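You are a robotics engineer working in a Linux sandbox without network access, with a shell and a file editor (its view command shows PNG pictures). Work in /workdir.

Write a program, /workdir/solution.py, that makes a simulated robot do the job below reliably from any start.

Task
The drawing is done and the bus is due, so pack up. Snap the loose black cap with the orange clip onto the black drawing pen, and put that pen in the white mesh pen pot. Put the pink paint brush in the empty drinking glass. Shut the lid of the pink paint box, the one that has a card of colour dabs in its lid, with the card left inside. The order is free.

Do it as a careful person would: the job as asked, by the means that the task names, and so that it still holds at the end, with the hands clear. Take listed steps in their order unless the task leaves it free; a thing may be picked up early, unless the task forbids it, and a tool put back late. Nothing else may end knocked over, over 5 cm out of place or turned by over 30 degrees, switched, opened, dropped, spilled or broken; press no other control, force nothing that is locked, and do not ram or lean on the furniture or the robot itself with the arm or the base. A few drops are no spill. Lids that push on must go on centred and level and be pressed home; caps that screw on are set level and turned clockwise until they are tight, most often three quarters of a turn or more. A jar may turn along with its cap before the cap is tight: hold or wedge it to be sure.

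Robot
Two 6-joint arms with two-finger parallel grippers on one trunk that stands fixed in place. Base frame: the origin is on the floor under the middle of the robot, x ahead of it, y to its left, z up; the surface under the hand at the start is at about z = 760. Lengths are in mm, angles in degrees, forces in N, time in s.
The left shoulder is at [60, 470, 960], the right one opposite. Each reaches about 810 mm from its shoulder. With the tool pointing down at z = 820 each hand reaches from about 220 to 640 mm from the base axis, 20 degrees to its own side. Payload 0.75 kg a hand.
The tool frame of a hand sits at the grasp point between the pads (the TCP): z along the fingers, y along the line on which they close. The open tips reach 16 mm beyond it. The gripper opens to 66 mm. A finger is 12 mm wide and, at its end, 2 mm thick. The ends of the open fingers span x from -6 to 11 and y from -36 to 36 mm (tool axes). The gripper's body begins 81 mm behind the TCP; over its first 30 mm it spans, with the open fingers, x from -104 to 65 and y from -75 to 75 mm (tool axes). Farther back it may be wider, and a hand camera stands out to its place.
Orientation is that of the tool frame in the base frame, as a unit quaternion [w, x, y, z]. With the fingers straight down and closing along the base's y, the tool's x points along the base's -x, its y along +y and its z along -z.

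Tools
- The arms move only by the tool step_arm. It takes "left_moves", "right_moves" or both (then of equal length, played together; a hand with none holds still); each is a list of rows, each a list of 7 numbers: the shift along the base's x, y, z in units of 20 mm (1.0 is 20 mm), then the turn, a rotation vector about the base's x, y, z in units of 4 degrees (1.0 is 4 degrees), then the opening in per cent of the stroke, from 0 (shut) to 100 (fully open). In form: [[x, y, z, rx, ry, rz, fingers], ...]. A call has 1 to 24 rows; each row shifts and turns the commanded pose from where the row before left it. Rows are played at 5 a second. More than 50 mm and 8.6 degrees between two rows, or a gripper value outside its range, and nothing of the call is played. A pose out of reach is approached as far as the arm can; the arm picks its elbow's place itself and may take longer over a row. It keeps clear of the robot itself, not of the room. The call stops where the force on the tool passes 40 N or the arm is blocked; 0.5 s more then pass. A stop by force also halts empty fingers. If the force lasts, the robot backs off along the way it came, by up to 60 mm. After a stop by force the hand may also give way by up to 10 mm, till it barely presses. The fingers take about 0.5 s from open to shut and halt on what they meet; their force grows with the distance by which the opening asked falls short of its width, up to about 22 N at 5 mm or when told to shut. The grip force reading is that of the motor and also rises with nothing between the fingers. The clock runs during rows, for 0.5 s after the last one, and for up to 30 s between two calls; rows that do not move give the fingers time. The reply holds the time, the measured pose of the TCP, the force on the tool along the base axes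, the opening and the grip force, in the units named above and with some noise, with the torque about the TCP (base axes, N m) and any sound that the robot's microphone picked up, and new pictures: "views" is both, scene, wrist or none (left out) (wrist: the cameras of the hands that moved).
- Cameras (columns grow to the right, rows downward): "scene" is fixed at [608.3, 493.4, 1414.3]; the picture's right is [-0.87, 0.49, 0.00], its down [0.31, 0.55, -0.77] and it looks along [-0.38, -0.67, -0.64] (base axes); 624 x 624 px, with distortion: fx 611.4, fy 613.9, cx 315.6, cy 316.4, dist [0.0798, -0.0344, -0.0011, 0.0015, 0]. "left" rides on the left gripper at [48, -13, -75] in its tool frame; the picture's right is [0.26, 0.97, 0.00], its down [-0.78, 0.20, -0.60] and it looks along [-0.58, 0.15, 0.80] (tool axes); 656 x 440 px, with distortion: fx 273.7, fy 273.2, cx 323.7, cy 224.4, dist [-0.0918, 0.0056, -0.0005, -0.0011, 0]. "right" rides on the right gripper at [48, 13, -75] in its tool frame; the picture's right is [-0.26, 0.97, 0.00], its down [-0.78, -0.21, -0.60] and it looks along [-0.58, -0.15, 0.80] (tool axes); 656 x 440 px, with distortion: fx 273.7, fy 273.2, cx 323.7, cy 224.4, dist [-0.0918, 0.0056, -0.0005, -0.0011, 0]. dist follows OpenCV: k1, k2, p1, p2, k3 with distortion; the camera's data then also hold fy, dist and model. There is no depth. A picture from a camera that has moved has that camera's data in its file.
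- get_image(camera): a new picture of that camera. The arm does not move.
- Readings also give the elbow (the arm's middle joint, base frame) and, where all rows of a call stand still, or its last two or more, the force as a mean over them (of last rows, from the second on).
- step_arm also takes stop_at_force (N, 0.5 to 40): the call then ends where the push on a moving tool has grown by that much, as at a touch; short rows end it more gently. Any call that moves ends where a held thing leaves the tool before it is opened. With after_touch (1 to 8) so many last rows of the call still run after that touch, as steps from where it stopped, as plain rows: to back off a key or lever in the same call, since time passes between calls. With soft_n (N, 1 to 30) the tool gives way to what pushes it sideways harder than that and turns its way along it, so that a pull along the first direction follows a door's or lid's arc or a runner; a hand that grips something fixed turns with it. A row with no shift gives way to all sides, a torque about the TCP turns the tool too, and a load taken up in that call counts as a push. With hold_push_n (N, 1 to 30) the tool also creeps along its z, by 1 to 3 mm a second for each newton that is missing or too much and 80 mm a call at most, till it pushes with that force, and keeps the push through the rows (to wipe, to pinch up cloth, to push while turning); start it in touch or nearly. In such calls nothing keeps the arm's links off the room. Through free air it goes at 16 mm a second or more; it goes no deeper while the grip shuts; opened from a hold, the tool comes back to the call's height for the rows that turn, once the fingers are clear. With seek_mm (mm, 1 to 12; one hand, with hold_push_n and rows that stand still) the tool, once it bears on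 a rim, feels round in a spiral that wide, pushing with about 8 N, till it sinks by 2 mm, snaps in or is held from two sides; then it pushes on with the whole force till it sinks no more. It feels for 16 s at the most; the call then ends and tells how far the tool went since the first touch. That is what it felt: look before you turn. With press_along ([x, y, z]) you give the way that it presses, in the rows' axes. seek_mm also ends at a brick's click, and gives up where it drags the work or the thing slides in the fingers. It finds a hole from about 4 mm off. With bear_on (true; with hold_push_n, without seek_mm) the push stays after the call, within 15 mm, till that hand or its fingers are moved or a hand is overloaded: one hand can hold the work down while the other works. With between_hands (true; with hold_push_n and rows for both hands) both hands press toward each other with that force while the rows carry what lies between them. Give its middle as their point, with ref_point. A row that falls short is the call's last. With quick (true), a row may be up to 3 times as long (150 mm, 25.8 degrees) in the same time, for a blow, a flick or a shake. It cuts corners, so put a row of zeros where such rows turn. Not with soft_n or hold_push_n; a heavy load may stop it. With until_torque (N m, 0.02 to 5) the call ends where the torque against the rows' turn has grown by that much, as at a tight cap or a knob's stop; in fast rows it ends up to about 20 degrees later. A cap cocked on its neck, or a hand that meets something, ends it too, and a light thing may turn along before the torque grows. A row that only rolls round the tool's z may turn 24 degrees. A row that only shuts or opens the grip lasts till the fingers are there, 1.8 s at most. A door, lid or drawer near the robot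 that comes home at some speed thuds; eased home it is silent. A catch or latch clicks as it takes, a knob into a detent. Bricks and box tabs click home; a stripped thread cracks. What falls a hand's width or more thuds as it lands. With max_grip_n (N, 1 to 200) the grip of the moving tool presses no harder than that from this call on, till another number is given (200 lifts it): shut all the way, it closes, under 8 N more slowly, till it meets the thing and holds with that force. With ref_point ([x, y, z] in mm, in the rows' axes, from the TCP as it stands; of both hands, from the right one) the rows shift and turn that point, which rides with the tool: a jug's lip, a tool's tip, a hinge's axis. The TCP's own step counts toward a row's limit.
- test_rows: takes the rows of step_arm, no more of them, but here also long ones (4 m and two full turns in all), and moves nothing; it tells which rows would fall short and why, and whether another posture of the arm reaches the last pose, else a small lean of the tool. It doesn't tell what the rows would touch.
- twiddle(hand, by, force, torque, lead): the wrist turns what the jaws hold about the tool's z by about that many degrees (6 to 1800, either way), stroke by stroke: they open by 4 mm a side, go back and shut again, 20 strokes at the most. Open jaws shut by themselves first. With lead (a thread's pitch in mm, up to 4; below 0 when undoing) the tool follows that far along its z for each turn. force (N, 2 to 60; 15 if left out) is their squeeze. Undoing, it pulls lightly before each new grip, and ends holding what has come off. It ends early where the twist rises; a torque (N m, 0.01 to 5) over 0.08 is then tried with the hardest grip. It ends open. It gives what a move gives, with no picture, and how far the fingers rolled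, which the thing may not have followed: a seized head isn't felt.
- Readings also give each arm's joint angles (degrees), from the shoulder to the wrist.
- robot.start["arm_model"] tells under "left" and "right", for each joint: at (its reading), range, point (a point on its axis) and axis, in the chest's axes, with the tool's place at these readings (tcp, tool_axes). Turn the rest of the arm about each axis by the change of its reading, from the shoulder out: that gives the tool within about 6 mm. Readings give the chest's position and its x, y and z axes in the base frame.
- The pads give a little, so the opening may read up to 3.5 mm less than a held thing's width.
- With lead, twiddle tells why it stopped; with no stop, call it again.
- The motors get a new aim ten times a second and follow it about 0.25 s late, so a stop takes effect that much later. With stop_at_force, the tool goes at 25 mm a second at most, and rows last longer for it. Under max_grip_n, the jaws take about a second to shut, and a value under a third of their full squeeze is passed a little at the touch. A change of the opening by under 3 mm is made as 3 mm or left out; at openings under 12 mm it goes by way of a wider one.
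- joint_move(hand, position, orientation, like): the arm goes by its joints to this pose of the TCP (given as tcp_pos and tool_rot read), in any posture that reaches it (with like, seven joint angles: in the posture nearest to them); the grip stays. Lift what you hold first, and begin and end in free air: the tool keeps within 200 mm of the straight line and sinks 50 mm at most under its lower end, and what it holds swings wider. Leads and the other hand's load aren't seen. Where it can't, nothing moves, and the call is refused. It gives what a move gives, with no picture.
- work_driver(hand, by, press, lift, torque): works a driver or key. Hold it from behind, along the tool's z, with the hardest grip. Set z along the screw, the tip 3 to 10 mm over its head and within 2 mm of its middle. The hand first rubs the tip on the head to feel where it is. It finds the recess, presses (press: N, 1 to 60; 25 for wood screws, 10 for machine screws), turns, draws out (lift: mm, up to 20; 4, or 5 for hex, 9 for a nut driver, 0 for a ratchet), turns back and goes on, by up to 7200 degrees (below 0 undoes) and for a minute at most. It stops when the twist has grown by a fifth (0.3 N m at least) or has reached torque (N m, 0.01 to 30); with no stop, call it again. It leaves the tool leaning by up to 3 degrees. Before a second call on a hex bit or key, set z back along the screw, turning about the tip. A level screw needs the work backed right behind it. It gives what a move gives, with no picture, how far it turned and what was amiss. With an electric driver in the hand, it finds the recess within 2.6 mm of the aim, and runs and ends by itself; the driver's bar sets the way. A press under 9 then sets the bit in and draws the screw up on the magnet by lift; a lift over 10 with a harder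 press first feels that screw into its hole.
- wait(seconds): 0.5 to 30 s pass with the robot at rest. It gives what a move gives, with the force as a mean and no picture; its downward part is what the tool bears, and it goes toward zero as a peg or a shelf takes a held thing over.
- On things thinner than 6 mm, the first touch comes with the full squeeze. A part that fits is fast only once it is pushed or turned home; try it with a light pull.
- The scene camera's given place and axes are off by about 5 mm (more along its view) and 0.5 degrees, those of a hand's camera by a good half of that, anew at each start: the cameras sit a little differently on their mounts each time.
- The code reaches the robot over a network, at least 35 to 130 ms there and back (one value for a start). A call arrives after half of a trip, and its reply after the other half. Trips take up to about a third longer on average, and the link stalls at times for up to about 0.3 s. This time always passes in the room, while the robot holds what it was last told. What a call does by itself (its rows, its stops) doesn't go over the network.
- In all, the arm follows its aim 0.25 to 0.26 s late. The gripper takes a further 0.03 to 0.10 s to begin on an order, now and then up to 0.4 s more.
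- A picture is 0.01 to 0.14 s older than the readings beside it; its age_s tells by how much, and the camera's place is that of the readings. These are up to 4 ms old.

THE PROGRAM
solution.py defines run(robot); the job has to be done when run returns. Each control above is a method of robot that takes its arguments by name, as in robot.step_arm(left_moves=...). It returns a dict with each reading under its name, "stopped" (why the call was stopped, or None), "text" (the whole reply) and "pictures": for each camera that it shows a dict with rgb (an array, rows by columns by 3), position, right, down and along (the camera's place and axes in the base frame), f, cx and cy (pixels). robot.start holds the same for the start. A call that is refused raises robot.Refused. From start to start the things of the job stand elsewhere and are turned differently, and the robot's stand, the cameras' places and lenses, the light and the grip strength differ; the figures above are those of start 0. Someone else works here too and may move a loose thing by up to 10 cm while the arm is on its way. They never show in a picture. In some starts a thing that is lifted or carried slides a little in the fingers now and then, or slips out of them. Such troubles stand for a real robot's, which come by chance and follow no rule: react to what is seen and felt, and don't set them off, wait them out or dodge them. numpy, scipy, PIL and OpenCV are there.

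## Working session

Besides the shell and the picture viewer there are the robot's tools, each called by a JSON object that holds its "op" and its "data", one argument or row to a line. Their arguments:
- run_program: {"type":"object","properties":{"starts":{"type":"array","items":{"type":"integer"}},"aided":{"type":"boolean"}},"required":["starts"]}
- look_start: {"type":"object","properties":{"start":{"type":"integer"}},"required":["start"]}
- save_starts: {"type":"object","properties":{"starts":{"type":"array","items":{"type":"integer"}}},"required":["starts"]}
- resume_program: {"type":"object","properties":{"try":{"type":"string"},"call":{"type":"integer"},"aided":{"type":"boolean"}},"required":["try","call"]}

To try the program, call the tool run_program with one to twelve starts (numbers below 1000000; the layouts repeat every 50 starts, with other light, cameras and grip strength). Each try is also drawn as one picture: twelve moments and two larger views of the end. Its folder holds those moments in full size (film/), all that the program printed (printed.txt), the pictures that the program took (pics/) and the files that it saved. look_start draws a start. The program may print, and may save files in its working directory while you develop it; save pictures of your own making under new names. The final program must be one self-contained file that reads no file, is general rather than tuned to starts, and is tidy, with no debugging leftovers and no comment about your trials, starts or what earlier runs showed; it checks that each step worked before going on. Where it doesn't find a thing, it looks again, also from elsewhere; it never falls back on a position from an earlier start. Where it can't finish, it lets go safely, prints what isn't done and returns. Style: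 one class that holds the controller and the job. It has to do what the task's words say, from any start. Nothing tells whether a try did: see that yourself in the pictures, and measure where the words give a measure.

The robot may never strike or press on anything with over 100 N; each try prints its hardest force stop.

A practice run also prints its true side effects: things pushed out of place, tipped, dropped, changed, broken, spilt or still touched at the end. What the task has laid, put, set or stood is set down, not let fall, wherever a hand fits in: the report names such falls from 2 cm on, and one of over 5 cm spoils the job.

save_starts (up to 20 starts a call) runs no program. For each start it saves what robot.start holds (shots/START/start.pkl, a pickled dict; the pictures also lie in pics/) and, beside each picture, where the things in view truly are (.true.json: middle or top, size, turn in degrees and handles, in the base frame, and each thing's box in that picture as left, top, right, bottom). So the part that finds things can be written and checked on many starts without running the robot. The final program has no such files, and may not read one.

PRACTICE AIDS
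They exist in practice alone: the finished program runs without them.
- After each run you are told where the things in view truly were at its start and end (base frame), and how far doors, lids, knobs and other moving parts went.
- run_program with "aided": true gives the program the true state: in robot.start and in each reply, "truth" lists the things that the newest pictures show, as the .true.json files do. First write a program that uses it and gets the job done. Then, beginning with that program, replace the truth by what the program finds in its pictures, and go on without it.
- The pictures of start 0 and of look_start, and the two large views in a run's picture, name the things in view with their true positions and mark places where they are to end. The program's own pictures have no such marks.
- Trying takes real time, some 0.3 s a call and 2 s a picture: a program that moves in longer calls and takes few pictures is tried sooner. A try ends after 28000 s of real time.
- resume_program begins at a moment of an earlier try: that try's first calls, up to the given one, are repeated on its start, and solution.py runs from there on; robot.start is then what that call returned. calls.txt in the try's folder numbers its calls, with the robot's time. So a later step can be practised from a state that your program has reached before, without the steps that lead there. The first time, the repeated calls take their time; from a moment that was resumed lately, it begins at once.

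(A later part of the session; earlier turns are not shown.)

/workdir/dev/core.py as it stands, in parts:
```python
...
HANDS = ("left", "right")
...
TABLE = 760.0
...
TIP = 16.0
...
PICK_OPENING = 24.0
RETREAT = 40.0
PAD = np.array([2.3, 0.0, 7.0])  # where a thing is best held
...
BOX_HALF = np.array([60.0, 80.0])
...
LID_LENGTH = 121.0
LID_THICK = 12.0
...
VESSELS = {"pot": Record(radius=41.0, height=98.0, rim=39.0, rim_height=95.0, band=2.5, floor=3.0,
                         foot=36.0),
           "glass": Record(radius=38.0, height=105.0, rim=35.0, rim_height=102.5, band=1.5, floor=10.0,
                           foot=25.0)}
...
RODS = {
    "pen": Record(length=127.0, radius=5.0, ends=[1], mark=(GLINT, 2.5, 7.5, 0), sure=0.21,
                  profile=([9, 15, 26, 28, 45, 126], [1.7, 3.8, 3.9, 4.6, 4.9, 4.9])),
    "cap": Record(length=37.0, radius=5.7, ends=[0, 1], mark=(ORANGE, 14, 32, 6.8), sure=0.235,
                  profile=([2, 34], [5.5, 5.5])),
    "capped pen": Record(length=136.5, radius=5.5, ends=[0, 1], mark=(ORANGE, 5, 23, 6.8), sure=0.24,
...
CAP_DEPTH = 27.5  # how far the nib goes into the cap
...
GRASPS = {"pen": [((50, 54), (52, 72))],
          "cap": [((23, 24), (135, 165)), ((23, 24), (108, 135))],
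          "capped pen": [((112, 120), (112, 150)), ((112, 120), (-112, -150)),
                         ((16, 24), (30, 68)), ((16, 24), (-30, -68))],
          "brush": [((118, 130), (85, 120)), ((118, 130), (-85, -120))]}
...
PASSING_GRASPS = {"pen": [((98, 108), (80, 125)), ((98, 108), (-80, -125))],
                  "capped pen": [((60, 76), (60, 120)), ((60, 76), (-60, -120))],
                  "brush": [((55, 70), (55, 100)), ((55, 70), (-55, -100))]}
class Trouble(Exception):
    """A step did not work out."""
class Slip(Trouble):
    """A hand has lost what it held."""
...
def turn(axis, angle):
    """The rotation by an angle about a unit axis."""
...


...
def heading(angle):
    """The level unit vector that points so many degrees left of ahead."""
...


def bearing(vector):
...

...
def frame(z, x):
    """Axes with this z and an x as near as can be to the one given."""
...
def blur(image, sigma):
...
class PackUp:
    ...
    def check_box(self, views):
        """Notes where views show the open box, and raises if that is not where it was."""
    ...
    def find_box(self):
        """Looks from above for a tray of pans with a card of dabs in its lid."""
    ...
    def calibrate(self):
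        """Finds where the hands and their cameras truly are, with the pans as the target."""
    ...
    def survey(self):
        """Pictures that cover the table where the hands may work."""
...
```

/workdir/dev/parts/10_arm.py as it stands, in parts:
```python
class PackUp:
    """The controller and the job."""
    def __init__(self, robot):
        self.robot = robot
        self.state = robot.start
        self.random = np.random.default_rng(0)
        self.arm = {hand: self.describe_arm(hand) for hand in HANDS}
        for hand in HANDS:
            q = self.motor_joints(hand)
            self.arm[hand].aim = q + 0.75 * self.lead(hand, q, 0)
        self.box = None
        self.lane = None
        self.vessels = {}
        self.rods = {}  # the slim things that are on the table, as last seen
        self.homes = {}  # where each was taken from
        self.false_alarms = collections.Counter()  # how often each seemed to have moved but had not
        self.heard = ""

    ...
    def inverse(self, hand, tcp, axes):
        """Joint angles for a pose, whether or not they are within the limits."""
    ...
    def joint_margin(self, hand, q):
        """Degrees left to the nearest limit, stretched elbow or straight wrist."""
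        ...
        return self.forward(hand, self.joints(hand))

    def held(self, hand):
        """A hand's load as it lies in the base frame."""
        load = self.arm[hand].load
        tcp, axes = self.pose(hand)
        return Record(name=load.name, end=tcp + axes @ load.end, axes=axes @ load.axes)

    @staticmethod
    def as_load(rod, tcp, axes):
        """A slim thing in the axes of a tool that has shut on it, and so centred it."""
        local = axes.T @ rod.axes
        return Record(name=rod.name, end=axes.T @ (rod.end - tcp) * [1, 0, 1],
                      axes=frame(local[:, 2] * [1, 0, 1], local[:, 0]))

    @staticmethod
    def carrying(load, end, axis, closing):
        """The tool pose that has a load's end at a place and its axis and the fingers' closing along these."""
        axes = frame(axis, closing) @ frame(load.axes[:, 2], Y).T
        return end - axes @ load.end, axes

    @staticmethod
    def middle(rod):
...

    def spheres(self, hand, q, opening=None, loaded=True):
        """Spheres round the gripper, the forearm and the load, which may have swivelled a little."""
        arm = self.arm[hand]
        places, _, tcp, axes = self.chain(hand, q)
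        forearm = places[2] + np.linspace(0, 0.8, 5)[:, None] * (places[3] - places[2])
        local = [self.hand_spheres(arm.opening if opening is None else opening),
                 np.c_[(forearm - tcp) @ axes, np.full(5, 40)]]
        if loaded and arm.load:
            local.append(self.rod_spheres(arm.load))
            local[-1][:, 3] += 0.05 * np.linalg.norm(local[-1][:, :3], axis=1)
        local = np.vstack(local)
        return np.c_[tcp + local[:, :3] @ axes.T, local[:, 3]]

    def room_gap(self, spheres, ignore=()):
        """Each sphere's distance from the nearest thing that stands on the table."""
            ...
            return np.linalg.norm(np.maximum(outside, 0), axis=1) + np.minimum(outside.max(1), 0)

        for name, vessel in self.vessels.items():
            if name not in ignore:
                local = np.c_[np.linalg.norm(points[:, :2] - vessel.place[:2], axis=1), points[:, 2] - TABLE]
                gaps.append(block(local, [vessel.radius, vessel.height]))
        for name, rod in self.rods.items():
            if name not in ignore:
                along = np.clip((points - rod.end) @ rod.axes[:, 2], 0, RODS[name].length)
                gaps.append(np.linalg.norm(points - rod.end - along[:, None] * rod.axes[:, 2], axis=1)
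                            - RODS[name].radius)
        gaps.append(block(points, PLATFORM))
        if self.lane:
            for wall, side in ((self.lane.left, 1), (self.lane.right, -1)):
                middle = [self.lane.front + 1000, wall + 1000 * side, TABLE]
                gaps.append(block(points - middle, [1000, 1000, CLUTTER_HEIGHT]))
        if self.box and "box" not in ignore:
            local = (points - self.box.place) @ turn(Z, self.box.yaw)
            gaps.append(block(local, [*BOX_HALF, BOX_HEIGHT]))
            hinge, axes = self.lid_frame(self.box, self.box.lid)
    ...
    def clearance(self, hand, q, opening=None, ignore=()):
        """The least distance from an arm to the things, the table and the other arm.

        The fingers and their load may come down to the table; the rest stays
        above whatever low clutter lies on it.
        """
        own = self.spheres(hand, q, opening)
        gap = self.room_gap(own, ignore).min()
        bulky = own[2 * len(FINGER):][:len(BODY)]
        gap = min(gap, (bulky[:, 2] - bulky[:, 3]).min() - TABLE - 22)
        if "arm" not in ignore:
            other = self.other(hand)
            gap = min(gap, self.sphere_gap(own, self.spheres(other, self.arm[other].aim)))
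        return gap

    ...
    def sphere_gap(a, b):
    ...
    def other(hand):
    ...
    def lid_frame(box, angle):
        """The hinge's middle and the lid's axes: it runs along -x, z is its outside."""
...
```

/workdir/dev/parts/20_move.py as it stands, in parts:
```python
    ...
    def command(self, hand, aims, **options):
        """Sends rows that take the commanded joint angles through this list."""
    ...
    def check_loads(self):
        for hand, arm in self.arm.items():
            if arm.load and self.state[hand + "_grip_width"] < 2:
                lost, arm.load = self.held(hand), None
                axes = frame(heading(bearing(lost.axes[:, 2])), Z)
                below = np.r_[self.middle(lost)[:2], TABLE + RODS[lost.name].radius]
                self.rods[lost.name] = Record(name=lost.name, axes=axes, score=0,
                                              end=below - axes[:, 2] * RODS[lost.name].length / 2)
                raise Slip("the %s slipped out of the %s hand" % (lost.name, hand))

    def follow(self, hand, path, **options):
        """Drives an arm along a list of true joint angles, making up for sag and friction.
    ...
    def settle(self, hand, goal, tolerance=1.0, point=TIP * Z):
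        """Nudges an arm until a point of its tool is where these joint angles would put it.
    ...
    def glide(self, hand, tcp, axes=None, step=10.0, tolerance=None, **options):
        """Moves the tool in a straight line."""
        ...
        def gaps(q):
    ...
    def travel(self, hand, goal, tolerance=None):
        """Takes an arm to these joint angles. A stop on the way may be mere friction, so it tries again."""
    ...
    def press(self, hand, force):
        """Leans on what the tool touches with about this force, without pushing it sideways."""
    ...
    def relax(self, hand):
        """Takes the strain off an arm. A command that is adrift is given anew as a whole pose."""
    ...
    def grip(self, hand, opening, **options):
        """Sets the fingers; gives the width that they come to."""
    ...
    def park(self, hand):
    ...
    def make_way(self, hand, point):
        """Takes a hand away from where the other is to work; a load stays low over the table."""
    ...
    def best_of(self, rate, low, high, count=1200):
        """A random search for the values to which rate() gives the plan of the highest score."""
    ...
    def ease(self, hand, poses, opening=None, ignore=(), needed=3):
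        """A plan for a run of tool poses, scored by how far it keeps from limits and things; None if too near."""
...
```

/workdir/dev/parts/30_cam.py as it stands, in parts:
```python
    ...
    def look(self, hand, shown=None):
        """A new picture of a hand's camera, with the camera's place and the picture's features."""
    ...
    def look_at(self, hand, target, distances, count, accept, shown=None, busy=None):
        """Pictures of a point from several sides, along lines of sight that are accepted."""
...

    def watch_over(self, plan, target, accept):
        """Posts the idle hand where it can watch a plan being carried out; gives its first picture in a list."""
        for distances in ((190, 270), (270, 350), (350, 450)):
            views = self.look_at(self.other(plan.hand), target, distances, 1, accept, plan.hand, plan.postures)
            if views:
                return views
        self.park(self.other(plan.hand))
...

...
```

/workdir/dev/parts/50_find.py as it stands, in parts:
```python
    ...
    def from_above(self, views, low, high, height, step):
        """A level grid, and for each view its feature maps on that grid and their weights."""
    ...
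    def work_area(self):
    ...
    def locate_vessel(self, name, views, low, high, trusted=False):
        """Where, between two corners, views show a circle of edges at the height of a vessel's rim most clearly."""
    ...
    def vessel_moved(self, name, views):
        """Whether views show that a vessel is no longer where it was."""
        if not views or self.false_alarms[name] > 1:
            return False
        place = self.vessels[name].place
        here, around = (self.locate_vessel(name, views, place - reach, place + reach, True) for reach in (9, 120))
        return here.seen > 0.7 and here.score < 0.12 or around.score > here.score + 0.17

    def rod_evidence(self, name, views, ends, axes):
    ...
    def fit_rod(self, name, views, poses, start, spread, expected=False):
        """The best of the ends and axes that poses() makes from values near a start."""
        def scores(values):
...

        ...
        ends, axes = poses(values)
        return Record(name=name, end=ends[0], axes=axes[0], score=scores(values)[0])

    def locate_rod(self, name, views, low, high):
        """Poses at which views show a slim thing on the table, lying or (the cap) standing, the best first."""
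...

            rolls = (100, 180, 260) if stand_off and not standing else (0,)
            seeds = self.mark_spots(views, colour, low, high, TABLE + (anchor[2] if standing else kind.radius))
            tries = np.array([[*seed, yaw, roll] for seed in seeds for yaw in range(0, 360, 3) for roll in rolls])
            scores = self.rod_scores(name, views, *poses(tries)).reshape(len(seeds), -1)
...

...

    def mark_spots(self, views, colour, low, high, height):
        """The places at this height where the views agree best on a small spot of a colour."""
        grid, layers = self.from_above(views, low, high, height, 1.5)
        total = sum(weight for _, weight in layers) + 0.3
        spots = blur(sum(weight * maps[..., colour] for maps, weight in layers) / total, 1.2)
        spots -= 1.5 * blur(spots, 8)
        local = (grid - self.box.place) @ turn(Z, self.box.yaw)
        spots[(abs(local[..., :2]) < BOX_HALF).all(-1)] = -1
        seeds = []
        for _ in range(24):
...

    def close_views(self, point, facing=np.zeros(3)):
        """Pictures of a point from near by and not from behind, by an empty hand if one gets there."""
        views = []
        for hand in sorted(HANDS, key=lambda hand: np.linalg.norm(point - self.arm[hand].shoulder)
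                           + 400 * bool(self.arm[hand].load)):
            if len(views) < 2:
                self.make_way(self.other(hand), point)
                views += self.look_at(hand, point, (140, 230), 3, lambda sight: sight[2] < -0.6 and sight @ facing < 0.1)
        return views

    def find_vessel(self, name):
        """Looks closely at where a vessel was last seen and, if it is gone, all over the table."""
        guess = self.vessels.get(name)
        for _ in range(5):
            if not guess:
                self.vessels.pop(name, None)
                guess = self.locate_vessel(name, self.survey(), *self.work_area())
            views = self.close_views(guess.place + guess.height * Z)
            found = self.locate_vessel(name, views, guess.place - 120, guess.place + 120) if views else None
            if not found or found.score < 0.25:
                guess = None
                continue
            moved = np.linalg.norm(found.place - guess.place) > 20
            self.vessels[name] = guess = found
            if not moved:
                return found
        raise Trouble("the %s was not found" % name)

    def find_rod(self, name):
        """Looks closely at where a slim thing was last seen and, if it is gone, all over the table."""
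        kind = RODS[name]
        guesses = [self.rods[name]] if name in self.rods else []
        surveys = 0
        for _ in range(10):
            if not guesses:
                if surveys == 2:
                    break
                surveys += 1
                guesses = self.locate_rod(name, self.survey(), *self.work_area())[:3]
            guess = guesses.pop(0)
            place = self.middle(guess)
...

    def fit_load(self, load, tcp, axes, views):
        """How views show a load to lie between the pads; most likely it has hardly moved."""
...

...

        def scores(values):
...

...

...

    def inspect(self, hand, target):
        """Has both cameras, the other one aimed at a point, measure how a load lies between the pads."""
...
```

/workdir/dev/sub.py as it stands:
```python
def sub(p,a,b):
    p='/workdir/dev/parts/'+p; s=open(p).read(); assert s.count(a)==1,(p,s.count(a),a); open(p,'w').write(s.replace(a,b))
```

```bash
cd /workdir/dev && export OMP_NUM_THREADS=1 && cat > /tmp/e2.py <<'EOF'
import sys; sys.path.insert(0,'/workdir/dev')
from sub import sub
sub('10_arm.py','''        self.false_alarms = collections.Counter()  # how often each seemed to have moved but had not''',
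'''        self.alarms = collections.Counter()  # how often each thing has seemed to have moved''')
sub('50_find.py','''        if not views or self.false_alarms[name] > 1:
            return False
        place = self.vessels[name].place
        here, around = (self.locate_vessel(name, views, place - reach, place + reach, True) for reach in (9, 120))
        return here.seen > 0.7 and here.score < 0.12 or around.score > here.score + 0.17
''','''        if not views:
            return False
        place = self.vessels[name].place
        here, around = (self.locate_vessel(name, views, place - reach, place + reach, True) for reach in (9, 120))
        elsewhere = around.score > here.score + 0.12
        return self.alarm(name, here.seen > 0.7 and (here.score < 0.14 or elsewhere)
                          or around.seen > 0.7 and around.score > 0.28 and elsewhere)

    def alarm(self, name, seems_moved):
        """Whether to believe a glance that a thing has moved: not if closer looks keep finding it in place."""
        self.alarms[name] += bool(seems_moved)
        return seems_moved and self.alarms[name] <= 3
''')
sub('50_find.py','''        return Record(name=name, end=ends[0], axes=axes[0], score=scores(values)[0])
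''','''        return Record(name=name, end=ends[0], axes=axes[0], score=scores(values)[0], sure=False)
''')
sub('50_find.py','''            seeds = self.mark_spots(views, colour, low, high, TABLE + (anchor[2] if standing else kind.radius))
''','''            seeds = self.mark_spots(name, views, low, high, TABLE + (anchor[2] if standing else kind.radius))
''')
sub('50_find.py','''    def mark_spots(self, views, colour, low, high, height):
        """The places at this height where the views agree best on a small spot of a colour."""
        grid, layers = self.from_above(views, low, high, height, 1.5)
        total = sum(weight for _, weight in layers) + 0.3
        spots = blur(sum(weight * maps[..., colour] for maps, weight in layers) / total, 1.2)
        spots -= 1.5 * blur(spots, 8)
        local = (grid - self.box.place) @ turn(Z, self.box.yaw)
        spots[(abs(local[..., :2]) < BOX_HALF).all(-1)] = -1
''','''    def mark_spots(self, name, views, low, high, height):
        """The places at this height where the views agree best on a small spot of the colour of a thing's mark."""
        grid, layers = self.from_above(views, low, high, height, 1.5)
        total = sum(weight for _, weight in layers) + 0.3
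        spots = blur(sum(weight * maps[..., RODS[name].mark[0]] for maps, weight in layers) / total, 1.2)
        spots -= 1.5 * blur(spots, 8)
        local = (grid - self.box.place) @ turn(Z, self.box.yaw)
        spots[(abs(local[..., :2]) < BOX_HALF).all(-1)] = -1
        brush = self.rods.get("brush")
        if brush and name != "brush" and brush.score > RODS["brush"].sure:
            spots[self.rod_distance(brush, grid * [1, 1, 0] + TABLE * Z) < 9] = -1
''')
sub('10_arm.py','''                along = np.clip((points - rod.end) @ rod.axes[:, 2], 0, RODS[name].length)
                gaps.append(np.linalg.norm(points - rod.end - along[:, None] * rod.axes[:, 2], axis=1)
                            - RODS[name].radius)
''','''                gaps.append(self.rod_distance(rod, points) - RODS[name].radius)
''')
sub('10_arm.py','''    def spheres(self, hand, q, opening=None, loaded=True):''','''    @staticmethod
    def rod_distance(rod, points):
        """How far points are from the axis of a slim thing."""
        along = np.clip((points - rod.end) @ rod.axes[:, 2], 0, RODS[rod.name].length)
        return np.linalg.norm(points - rod.end - along[..., None] * rod.axes[:, 2], axis=-1)

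    def spheres(self, hand, q, opening=None, loaded=True):''')
s=open('/workdir/dev/parts/50_find.py').read()
a=s.index('    def close_views('); b=s.index('    def fit_load(')
s=s[:a]+'''    def close_views(self, point, facing=np.zeros(3)):
        """Pictures of a point from near by and not from behind, by an empty hand if one gets there."""
        hands = sorted(HANDS, key=lambda hand: np.linalg.norm(point - self.arm[hand].shoulder)
                       + 400 * bool(self.arm[hand].load))
        views = []
        for distances, hand in itertools.product(((140, 230), (230, 330)), hands):
            if len(views) < 2:
                self.make_way(self.other(hand), point)
                views += self.look_at(hand, point, distances, 3,
                                      lambda sight: sight[2] < -0.6 and sight @ facing < 0.1)
        return views

    def find_vessel(self, name):
        """Looks closely at where a vessel was last seen and, if it is gone, all over the table.

        Gives the last views.
        """
        guess = self.vessels.get(name)
        for _ in range(5):
            if not guess:
                self.vessels.pop(name, None)
                guess = self.locate_vessel(name, self.survey(), *self.work_area())
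            views = self.close_views(guess.place + guess.height * Z)
            found = self.locate_vessel(name, views, guess.place - 120, guess.place + 120) if views else None
            if not found or found.score < 0.2:
                guess = None
                continue
            moved = np.linalg.norm(found.place - guess.place) > 20
            self.vessels[name] = guess = found
            if not moved and found.score > 0.24:
                return views
        raise Trouble("the %s was not found" % name)

    def find_rod(self, name):
        """Looks closely at where a slim thing was last seen and, if it is gone, all over the table."""
        kind = RODS[name]
        guesses = [self.rods[name]] if name in self.rods else []
        if guesses and guesses[0].sure:
            return guesses[0]
        surveys = 0
        for _ in range(10):
            if not guesses:
                if surveys == 2:
                    break
                surveys += 1
                guesses = self.locate_rod(name, self.survey(), *self.work_area())[:3]
            guess = guesses.pop(0)
            place = self.middle(guess)
            views = self.close_views(place, guess.axes[:, 0] * (guess.score > 0 and guess.axes[2, 2] > 0.7))
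            for vessel in list(self.vessels):
                if not self.vessels[vessel].filled and self.vessel_moved(vessel, views):
                    self.find_vessel(vessel)
            if views:
                found = self.locate_rod(name, views, place - 170, place + 170)[0]
                if found.score > kind.sure and np.linalg.norm(self.middle(found) - place) < 30:
                    self.rods[name], found.sure = found, True
                    return found
                if found.score > max(0.6 * kind.sure, guess.score * (np.linalg.norm(found.end - guess.end) < 10)):
                    guesses.insert(0, found)
        self.rods.pop(name, None)
        raise Trouble("the %s was not found" % name)

    def rod_moved(self, rod, view):
        """Whether a view shows that a slim thing is no longer where it was found on the table."""
        def poses(values):
            return rod.end + np.c_[values, np.zeros(len(values))], np.tile(rod.axes, (len(values), 1, 1))

        seen = self.fit_rod(rod.name, [view], poses, [0, 0], [1, 1], True)
        return self.alarm(rod.name, seen.score < 0.06 or np.linalg.norm(seen.end - rod.end) > 4.5)

'''+s[b:]
a=s.index('    def inspect(')
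s=s[:a]+'''    def measure_load(self, hand, views):
        """Notes how a load lies between the pads, as these views show it."""
        seen = self.fit_load(self.arm[hand].load, *self.pose(hand), views)
        if seen.score > 1:
            self.arm[hand].load = self.as_load(seen, *self.pose(hand))

    def inspect(self, hand, target):
        """Measures a load with its hand's camera and with the other one, aimed at a point."""
        closing = self.pose(hand)[1][:, 1]
        views = self.look_at(self.other(hand), target, (130, 210), 2, shown=hand,
                             accept=lambda sight: sight[2] < -0.25 and abs(sight @ closing) > 0.65)
        self.measure_load(hand, views + [self.look(hand, hand)])

'''
open('/workdir/dev/parts/50_find.py','w').write(s)

sub('20_move.py','''                lost, arm.load = self.held(hand), None
                axes = frame(heading(bearing(lost.axes[:, 2])), Z)
                below = np.r_[self.middle(lost)[:2], TABLE + RODS[lost.name].radius]
                self.rods[lost.name] = Record(name=lost.name, axes=axes, score=0,
                                              end=below - axes[:, 2] * RODS[lost.name].length / 2)
                raise Slip("the %s slipped out of the %s hand" % (lost.name, hand))
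''','''                raise Slip("the %s slipped out of the %s hand" % (self.write_off(hand), hand))

    def write_off(self, hand):
        """Takes a hand's load to be on the table below it from now on; gives its name."""
        rod, self.arm[hand].load = self.held(hand), None
        kind = RODS[rod.name]
        below = self.middle(rod) * [1, 1, 0] + TABLE * Z
        if rod.name == "cap" and rod.axes[2, 2] > 0.7:
            end, axes = below, frame(Z, rod.axes[:, 0])
        else:
            axes = frame(heading(bearing(rod.axes[:, 2])), Z)
            end = below + kind.radius * Z - axes[:, 2] * kind.length / 2
        self.rods[rod.name] = Record(name=rod.name, end=end, axes=axes, score=0, sure=False)
        return rod.name
''')
sub('30_cam.py','''    def watch_over(self, plan, target, accept):
        """Posts the idle hand where it can watch a plan being carried out; gives its first picture in a list."""
        for distances in ((190, 270), (270, 350), (350, 450)):
            views = self.look_at(self.other(plan.hand), target, distances, 1, accept, plan.hand, plan.postures)
''','''    def watch_over(self, plan, target, nearest, accept):
        """Posts the idle hand where it can watch a plan being carried out; gives its first picture in a list."""
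        for near in range(nearest, 400, 80):
            views = self.look_at(self.other(plan.hand), target, (near, near + 80), 1, accept, plan.hand, plan.postures)
''')
EOF
python3 /tmp/e2.py && cat > parts/60_hand.py <<'EOF'
    # ------------------------------------------------------- taking and giving

    @staticmethod
    def grasp_load(name, grasps, choice, along, slant):
        """A slim thing in tool axes, at the best place of the pads. Three numbers
        from 0 to 1 choose one of the grasps and the values within its ranges."""
        alongs, slants = grasps[min(int(choice * len(grasps)), len(grasps) - 1)]
        axes = turn(Y, -np.interp(slant, [0, 1], slants))
        return Record(name=name, end=PAD - np.interp(along, [0, 1], alongs) * axes[:, 2], axes=axes)

    @staticmethod
    def off_the_table(tcp, axes, opening):
        """The nearest place, without a shift towards a pad, at which the fingertips do not reach into the table."""
        corners = np.array([[PAD[0] + x, y * (opening / 2 + 1), TIP] for x in (-6, 6) for y in (-1, 1)])
        upward = Z - axes[:, 1] * axes[2, 1]
        return tcp + upward / upward[2] * max(0, TABLE - (tcp + corners @ axes.T)[:, 2].min())

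    def holder_of(self, name):
        return next((hand for hand, arm in self.arm.items() if arm.load and arm.load.name == name), None)

    def plan_pick(self, hand, rod, grasps):
        """How a hand can take a slim thing off the table; None if it cannot. The pads keep off the cap's clip."""
        axis = rod.axes[:, 2]
        standing = axis[2] > 0.7
        square = rod.axes[:, 1] if standing else np.cross(Z, axis)

        def rate(choice, along, slant, roll, flip):
            load = self.grasp_load(rod.name, grasps, choice, along, slant)
            tcp, axes = self.carrying(load, rod.end, axis, turn(axis, roll + 180 * (flip > 0)) @ square)
            if axes[2, 2] > -0.5:
                return None
            tcp = self.off_the_table(tcp, axes, 2 * RODS[rod.name].radius)
            poses = [(tcp - RETREAT * axes[:, 2], axes), (tcp, axes)]
            plan = self.ease(hand, poses, PICK_OPENING, [rod.name, "arm", "load"])
            if plan:
                plan.score -= abs(roll) / 2 + 5 * abs(slant - 0.5)
            return plan

        for roll in (18, 90) if standing else (18,):
            plan = self.best_of(rate, [0, 0, 0, -roll, -1], [1, 1, 1, roll, 1], 900)
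            if plan:
                return plan
        return None

    def pick(self, rod, plan):
        """Takes a slim thing off the table, after a last look at it."""
        hand, (above, (tcp, axes)) = plan.hand, plan.poses
        rod.sure = False
        self.make_way(self.other(hand), tcp)
        if not self.ease(hand, plan.poses, PICK_OPENING, [rod.name]):
            raise Trouble("the way to the %s is blocked" % rod.name)
        self.grip(hand, PICK_OPENING)
        self.travel(hand, plan.postures[0], 1.5)
        if self.rod_moved(rod, self.look(hand)):
            raise Trouble("the %s is no longer where it was" % rod.name)
        if rod.axes[2, 2] > 0.7:
            self.glide(hand, tcp, axes, step=5, tolerance=1)
        else:
            self.glide(hand, tcp - 2.5 * Z, axes, step=5)
        taken = self.take_hold(hand, rod)
        if taken:
            self.homes.setdefault(rod.name, rod)
            del self.rods[rod.name]
        self.glide(hand, *above)
        if not taken:
            raise Trouble("the %s hand missed the %s" % (hand, rod.name))

    def take_hold(self, hand, rod):
        """Shuts the fingers on a slim thing, and opens them again if they do not come to its width."""
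        fits = -4.5 < self.grip(hand, 0) - 2 * RODS[rod.name].radius < 3
        self.relax(hand)
        if fits:
            self.arm[hand].load, self.arm[hand].passing = self.as_load(rod, *self.pose(hand)), False
        else:
            self.grip(hand, PICK_OPENING)
        return fits

    def let_go(self, hand, passed_on=False):
        """Opens the fingers and draws them back along themselves."""
        self.relax(hand)
        if passed_on:
            self.arm[hand].load = None
        else:
            self.write_off(hand)
        self.grip(hand, PICK_OPENING)
        self.back_off(hand)

    def back_off(self, hand):
        tcp, axes = self.pose(hand)
        self.glide(hand, tcp - RETREAT * axes[:, 2], step=6)

    def set_down(self, hand):
        """Lays a hand's load on the table, as near to where it was taken from as can be. The cap may stand."""
        load = self.arm[hand].load
        kind, home = RODS[load.name], self.homes[load.name]

        def rate(x, y, yaw, tilt, spin):
            standing = load.name == "cap" and tilt < 90
            axis = Z if standing else turn(Z, yaw) @ turn(Y, tilt)[:, 2]
            middle = np.array([x, y, TABLE + abs(axis[2]) * kind.length / 2 + kind.radius * (not standing)])
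            tcp, axes = self.carrying(load, middle - axis * kind.length / 2, axis,
                                      turn(axis, spin) @ heading(yaw + 90))
            if axes[2, 2] > -0.4:
                return None
            tcp = self.off_the_table(tcp, axes, PICK_OPENING)
            poses = [(tcp + 35 * Z, axes), (tcp, axes), (tcp - RETREAT * axes[:, 2], axes)]
            plan = self.ease(hand, poses, PICK_OPENING, ["arm"], 8)
            if plan:
                plan.score -= (np.linalg.norm(middle - self.middle(home)) / 5 + 30 * abs(axes[2, 1])
                               + abs(tilt - 90) * (not standing) + 10 * np.linalg.norm(np.cross(axis, home.axes[:, 2])))
            return plan

        plan = self.best_of(rate, [self.lane.front + 20, self.middle(home)[1] - 250, -180, 65, -180],
                            [self.lane.front + 200, self.middle(home)[1] + 250, 180, 115, 180], 4000)
        if not plan:
            raise Trouble("there is no room to set the %s down" % load.name)
        self.make_way(self.other(hand), plan.poses[1][0])
        self.travel(hand, plan.postures[0], 1.5)
        self.glide(hand, *plan.poses[1], step=4)
        self.let_go(hand)

    def plan_meeting(self, holder, held, second_load, capping):
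        """Postures in which both hands have hold of one slim thing, low over the table.

        To cap the pen, the thing is upright and the second hand comes down along
        it, closing across the first so that neither part can swivel away. Else
        the second hand comes along its own fingers, open.
        """
        mover = self.other(holder)
        length = RODS[held.name].length

        def rate(x, y, z, yaw, tilt, spin, twist, *grasp):
            axis = turn(Z, yaw) @ turn(Y, tilt)[:, 2]
            end = np.array([x, y, z + abs(axis[2]) * length / 2]) - axis * length / 2
            closing = turn(axis, spin) @ heading(yaw + 90)
            pose = self.carrying(held, end, axis, closing)
            if self.joint_margin(holder, self.inverse(holder, *pose)) < 6:
                return None
            skew = 0.45 * (abs(twist) - 90) * capping
            load = second_load(*grasp)
            tcp, axes = self.carrying(load, end, axis,
                                      turn(axis, np.sign(twist) * (90 + skew) if capping else twist) @ closing)
            back = -axis * (CAP_DEPTH + 25) if capping else -axes[:, 2] * RETREAT
            second = self.ease(mover, [(tcp + back, axes), (tcp, axes), (tcp - 0.3 * capping * back, axes)],
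                               PICK_OPENING, ["arm"], 15)
            first = second and self.ease(holder, [pose, (pose[0] - RETREAT * pose[1][:, 2], pose[1])],
                                         PICK_OPENING, ["arm"], 15)
            if not first:
                return None
            gap = min(self.sphere_gap(self.spheres(holder, a, 20, False), self.spheres(mover, b, 20, False))
                      for a, b in itertools.product(first.postures, second.postures[:2]))
            if gap < 6:
                return None
            over_box = np.clip(y - self.box.place[1] + 140, 0, 100)
            score = (first.score + second.score + min(gap, 18) - (z - TABLE) / 12 - over_box / 15 - abs(skew) / 8
                     - capping * (180 - tilt) / 4 - max(self.lane.front + 50 - x, 0) / 5)
            return Record(score=score, holder=first, mover=second, load=load)

        low = [self.lane.front - 10, -120, TABLE + 25, -180, 155 if capping else 40, -180, -180, 0, 0, 0]
        high = [self.lane.front + 110, 150, TABLE + 200, 180, 180 if capping else 140, 180, 180, 1, 1, 1]
        return self.best_of(rate, low, high, 9000)

    def hand_over(self, giver, grasps):
        """Passes a load to the other hand, which takes it by one of these grasps."""
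        taker, name = self.other(giver), self.arm[giver].load.name
        plan = grasps and self.plan_meeting(giver, self.arm[giver].load,
                                            lambda *grasp: self.grasp_load(name, grasps, *grasp), False)
        if not plan:
            self.set_down(giver)
            raise Trouble("the hands cannot meet to pass the %s on" % name)
        if self.arm[taker].load:
            self.set_down(taker)
        self.park(taker)
        self.travel(giver, plan.holder.postures[0])
        self.inspect(giver, plan.mover.poses[1][0])
        rod = self.held(giver)
        tcp, axes = self.carrying(plan.load, rod.end, rod.axes[:, 2], plan.mover.poses[1][1][:, 1])
        self.grip(taker, PICK_OPENING)
        self.travel(taker, self.inverse(taker, tcp - RETREAT * axes[:, 2], axes), 1.5)
        self.glide(taker, tcp, axes, step=5, tolerance=1)
        self.relax(taker)
        if not self.take_hold(taker, rod):
            self.back_off(taker)
            raise Trouble("the %s hand missed the %s" % (taker, name))
        self.let_go(giver, passed_on=True)

    def fetch(self, name, grasps):
        """Gets a slim thing into a hand, by one of the grasps given for that hand; tells which hand.

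        If need be, the other hand takes it first and passes it on.
        """
        if not self.holder_of(name):
            rod = self.find_rod(name)
            ways = [(hand, grasps[hand], False) for hand in grasps]
            ways += [(self.other(hand), PASSING_GRASPS.get(name), True) for hand in grasps if grasps[hand]]
            for hand, choice, passing in ways:
                plan = choice and self.plan_pick(hand, rod, choice)
                if plan:
                    break
            else:
                rod.sure = False
                raise Trouble("no hand reaches the %s" % name)
            if self.arm[hand].load:
                self.set_down(hand)
            self.pick(rod, plan)
            self.arm[hand].passing = passing
        hand = self.holder_of(name)
        if self.arm[hand].passing or hand not in grasps:
            self.hand_over(hand, grasps.get(self.other(hand)))
        return self.holder_of(name)

EOF
cat > parts/70_job.py <<'EOF'
    # --------------------------------------------------------------- the job

    def take_stock(self):
        """Calibrates the arms and finds everything."""
        self.find_box()
        self.calibrate()
        views = self.survey()
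        for name in VESSELS:
            vessel = self.locate_vessel(name, views, *self.work_area())
            if vessel.score > 0.22:
                self.vessels[name] = vessel
            else:
                self.find_vessel(name)
        for name in ("brush", "pen", "cap"):
            self.rods[name] = self.locate_rod(name, views, *self.work_area())[0]

    def shut_lid(self):
        """Swings the lid over with shut fingers and presses it home, while the other hand watches the box."""
        hand = min(HANDS, key=lambda hand: np.linalg.norm(self.box.place - self.arm[hand].shoulder))
        box_axes = turn(Z, self.box.yaw)

        def arc(tilt, lean, along, count):
            axes = box_axes @ turn(X, tilt) @ turn(Y, lean) @ frame(-Z, -X)
            lids = [self.lid_frame(self.box, angle) for angle in np.linspace(self.box.lid + 18, 0, count)]
            return [(hinge + lid @ [12 - LID_LENGTH, along, LID_THICK + 1] - axes @ [PAD[0], 0, TIP], axes)
                    for hinge, lid in lids]

        def rate(tilt, lean, along):
            poses = arc(tilt, lean, along, 5)
            plan = self.ease(hand, [(poses[0][0] + 40 * Z, poses[0][1]), *poses], 0, ["box", "arm"])
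            if plan:
                plan.score -= abs(tilt) / 10 + abs(lean) / 5 + abs(along) / 4
            return plan

        plan = self.best_of(rate, [-45, -10, -25], [45, 5, 25], 200)
        plan = plan or self.best_of(rate, [-60, -45, -60], [60, 20, 60], 600)
        if not plan:
            raise Trouble("the lid is out of reach")
        self.park(hand)
        views = self.watch_over(plan, self.box.place, 280,
                                lambda sight: sight[2] < -0.5 and sight @ box_axes[:, 0] > 0.1)
        self.check_box(views)
        self.grip(hand, 0)
        self.travel(hand, plan.postures[0])
        self.check_box([self.look(view.camera) for view in views])
        self.heard = ""
        poses = arc(*plan.values, 50)
        swung = self.glide(hand, *poses[0]) and self.follow(hand, [self.inverse(hand, *pose) for pose in poses[1:]])
        for force in range(4, 36, 4):
            if not swung or "click" in self.heard or not self.press(hand, -force * Z):
                break
        tcp, _ = self.pose(hand)
        self.relax(hand)
        self.glide(hand, tcp + 50 * Z)
        if "click" not in self.heard:
            raise Trouble("the lid did not click shut")
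        self.box.lid = 0.0

    def cap_pen(self):
        """Holds the pen nib up in one hand and pushes the cap on with the other."""
        cap_hand = self.holder_of("cap")
        if not cap_hand:
            cap = self.find_rod("cap")
            cap_hand = next((hand for hand in HANDS if self.plan_pick(hand, cap, GRASPS["cap"])), HANDS[0])
        pen_hand = self.fetch("pen", {self.other(cap_hand): GRASPS["pen"]})
        self.fetch("cap", {cap_hand: GRASPS["cap"]})
        pen, cap = self.arm[pen_hand], self.arm[cap_hand]
        plan = self.plan_meeting(pen_hand, self.capped(pen.load), lambda *_: self.capped(cap.load), True)
        if not plan:
            self.empty_hands()
            raise Trouble("the hands cannot meet to cap the pen")
        self.make_way(cap_hand, plan.holder.poses[0][0])
        self.travel(pen_hand, plan.holder.postures[0])
        self.inspect(pen_hand, self.held(pen_hand).end)
        self.heard = ""
        with contextlib.suppress(Slip):
            self.push_cap_on(cap_hand, plan.mover.poses[1][1][:, 1])
        if self.heard.rfind("snap") <= self.heard.rfind("pop"):
            if cap.load:
                self.set_down(cap_hand)  # it may have been pushed askew in the fingers
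            raise Trouble("the cap did not snap on")
        for name in ("cap", "pen"):
            self.homes["capped pen"] = self.homes[name]
            if name in self.rods:
                self.rods["capped pen"] = Record(**vars(self.capped(self.rods.pop(name))), score=0, sure=False)
        for arm in (pen, cap):
            if arm.load:
                arm.load = self.capped(arm.load)
                self.rods.pop("capped pen", None)
        if pen.load and cap.load:
            self.let_go(pen_hand, passed_on=True)

    def push_cap_on(self, hand, closing):
        """Slips the cap over the nib and presses harder and harder till it snaps; else draws it off again."""
        arm, holder = self.arm[hand], self.other(hand)

        def mouth():
            """Where the cap's mouth is, in the pen's axes."""
            pen = self.held(holder)
            return (self.held(hand).end - pen.end) @ pen.axes

        def pose_at(depth):
            pen = self.held(holder)
            return self.carrying(arm.load, pen.end + depth * pen.axes[:, 2], -pen.axes[:, 2], closing)

        self.travel(hand, self.inverse(hand, *pose_at(-25)))
        self.glide(hand, *pose_at(-7), step=4)
        self.settle(hand, self.inverse(hand, *pose_at(-7)), 0.7, arm.load.end)
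        self.glide(hand, *pose_at(6), step=3)
        for force in (12, 12, 17, 23, 30):
            feel = {"seek_mm": 4} if mouth()[2] < 14 else {}
            self.command(hand, [arm.aim] * (2 if feel else 10), hold_push_n=force,
                         press_along=self.held(holder).axes[:, 2].tolist(), **feel)
            if ("snap" in self.heard or mouth()[2] > CAP_DEPTH + 6 or np.linalg.norm(mouth()[:2]) > 6
                    or force > 12 and mouth()[2] < 14):
                break
        for each in HANDS:
            self.relax(each)
        if "snap" not in self.heard:
            self.glide(hand, self.pose(hand)[0] - (mouth()[2] + 30) * self.held(holder).axes[:, 2], step=4)

    @staticmethod
    def capped(part):
        """The capped pen that the pen or the cap is to be a part of."""
        length = RODS["cap"].length
        if part.name == "pen":
            return Record(name="capped pen", axes=part.axes, end=part.end - (length - CAP_DEPTH) * part.axes[:, 2])
        return Record(name="capped pen", axes=part.axes * [1, -1, -1], end=part.end + length * part.axes[:, 2])

    def plan_stow(self, hand, load, name, like=None):
        """How a hand can stand a load in a vessel, leaning towards the rim; None if it cannot.

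        With an earlier plan, the new one keeps near to that and clear of the other arm.
        """
        vessel, kind, rod = self.vessels[name], VESSELS[name], RODS[load.name]
        first_down = (PAD - load.end) @ load.axes[:, 2] > rod.length / 2
        depth = kind.height - kind.floor

        def rate(yaw, lean, spin):
            up = turn(Z, yaw) @ turn(Y, lean)[:, 2]
            span = depth * np.tan(np.radians(lean))
            spare = kind.foot + kind.rim - kind.band - 2 * rod.radius - span
            foot = vessel.place + (kind.floor + 2) * Z - heading(yaw) * (kind.foot - rod.radius - spare / 2)
            closing = turn(up, spin) @ heading(yaw + 90)
            tcp, axes = (self.carrying(load, foot, up, closing) if first_down
                         else self.carrying(load, foot + rod.length * up, -up, closing))
            entry = tcp + vessel.place + (kind.height + 25) * Z - foot
            plan = self.ease(hand, [(entry, axes), (tcp, axes), (tcp - RETREAT * axes[:, 2], axes)],
                             PICK_OPENING, [name] + ["arm", "load"] * (not like), 8)
            if not plan:
                return None
            spheres = self.spheres(hand, plan.postures[1], PICK_OPENING, loaded=False)
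            outside = np.linalg.norm(spheres[:, :2] - vessel.place[:2], axis=1) - kind.rim
            wall = np.hypot(outside, np.maximum(spheres[:, 2] - TABLE - kind.height, 0))
            gap = (wall - kind.band - spheres[:, 3]).min()
            plan.score += min(gap, 12) - abs(lean - 17) / 2
            return plan if gap > 3 and axes[2, 2] < -0.15 else None

        if like:
            return self.best_of(rate, like.values - [8, 3, 8], like.values + [8, 2, 8], 150)
        return self.best_of(rate, [-180, 6, -180], [180, 22, 180], 1200)

    def stow(self, name, vessel_name):
        """Stands a slim thing in a vessel."""
        views = self.find_vessel(vessel_name)
        if not self.stands_in(name, vessel_name, views):
            hand = self.holder_of(name)
            if hand and not self.plan_stow(hand, self.arm[hand].load, vessel_name):
                self.arm[hand].passing = True
            grasps = {hand: [grasp for grasp in GRASPS[name]
                             if self.plan_stow(hand, self.grasp_load(name, [grasp], 0, 0.5, 0.5), vessel_name)]
                      for hand in HANDS[::-1]}
            views = self.lower_into(self.fetch(name, grasps), vessel_name)
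            if not self.stands_in(name, vessel_name, views):
                raise Trouble("the %s is not seen in the %s" % (name, vessel_name))
        del self.rods[name]
        vessel = self.vessels[vessel_name]
        vessel.radius += RODS[name].length / 8
        vessel.height, vessel.filled = RODS[name].length + 5, True

    def stands_in(self, name, vessel_name, views):
        return name in self.rods and np.linalg.norm((self.middle(self.rods[name]) - self.vessels[vessel_name].place)[:2]) < 40

    def lower_into(self, hand, name):
        """Stands a hand's load in a vessel, while the other hand watches; gives views of the outcome."""
        arm, vessel = self.arm[hand], self.vessels[name]
        plan = self.plan_stow(hand, arm.load, name)
        if not plan:
            raise Trouble("the %s hand does not reach the %s" % (hand, name))
        rim = vessel.place + vessel.height * Z
        self.make_way(hand, rim)
        views = self.watch_over(plan, rim + 20 * Z, 200, lambda sight: -0.85 < sight[2] < -0.4)
        cameras = [view.camera for view in views] + [hand]
        if not self.vessel_moved(name, views):
            self.travel(hand, plan.postures[0])
            views = [self.look(camera, hand) for camera in cameras]
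            self.measure_load(hand, views)
        if self.vessel_moved(name, views):
            raise Trouble("the %s has been moved" % name)
        plan = self.plan_stow(hand, arm.load, name, plan)
        if not plan:
            raise Trouble("the %s has turned in the fingers" % arm.load.name)
        entry, bottom, _ = plan.poses
        self.glide(hand, *entry, tolerance=1.5)
        lowered = self.glide(hand, *bottom, step=5, tolerance=1.5)
        if not lowered or self.vessel_moved(name, [self.look(camera) for camera in cameras]):
            self.glide(hand, *entry, step=5)
            raise Trouble("the %s did not go into the %s" % (arm.load.name, name))
        self.let_go(hand)
        return [self.look(camera) for camera in cameras]

    def empty_hands(self):
        for hand in HANDS:
            if self.arm[hand].load:
                self.set_down(hand)

    def attempt(self, step, *things):
        """Repeats a step, which starts from however things stand, till it has worked; tells whether it has."""
        for _ in range(8):
            try:
                step(*things)
                return True
            except (Trouble, self.robot.Refused) as trouble:
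                print("Trouble:", trouble)
                for arm in self.arm.values():
                    arm.adrift |= not isinstance(trouble, Trouble)
        return False

    def work(self):
        """Does the job and tells what is not done."""
        steps = {"shut the paint box": (self.shut_lid,),
                 "cap the pen": (self.cap_pen,),
                 "put the pen in the pot": (self.stow, "capped pen", "pot"),
                 "put the brush in the glass": (self.stow, "brush", "glass")}
        undone = list(steps)
        if self.attempt(self.take_stock):
            for title, step in steps.items():
                if "capped pen" in step and "cap the pen" in undone:
                    continue
                if self.attempt(*step):
                    undone.remove(title)
                else:
                    self.attempt(self.empty_hands)
        for hand in HANDS:
            self.attempt(self.park, hand)
        print("Not done: " + "; ".join(undone) if undone else "All packed up.")


def run(robot):
    PackUp(robot).work()
EOF
cat > /tmp/e3.py <<'EOF'
import sys; sys.path.insert(0,'/workdir/dev')
from sub import sub
sub('10_arm.py','''        own = self.spheres(hand, q, opening)
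        gap = self.room_gap(own, ignore).min()''','''        own = self.spheres(hand, q, opening, "load" not in ignore)
        gap = self.room_gap(own, ignore).min()''')
EOF
python3 /tmp/e3.py; ./build.sh
```

```text
(no output)
```

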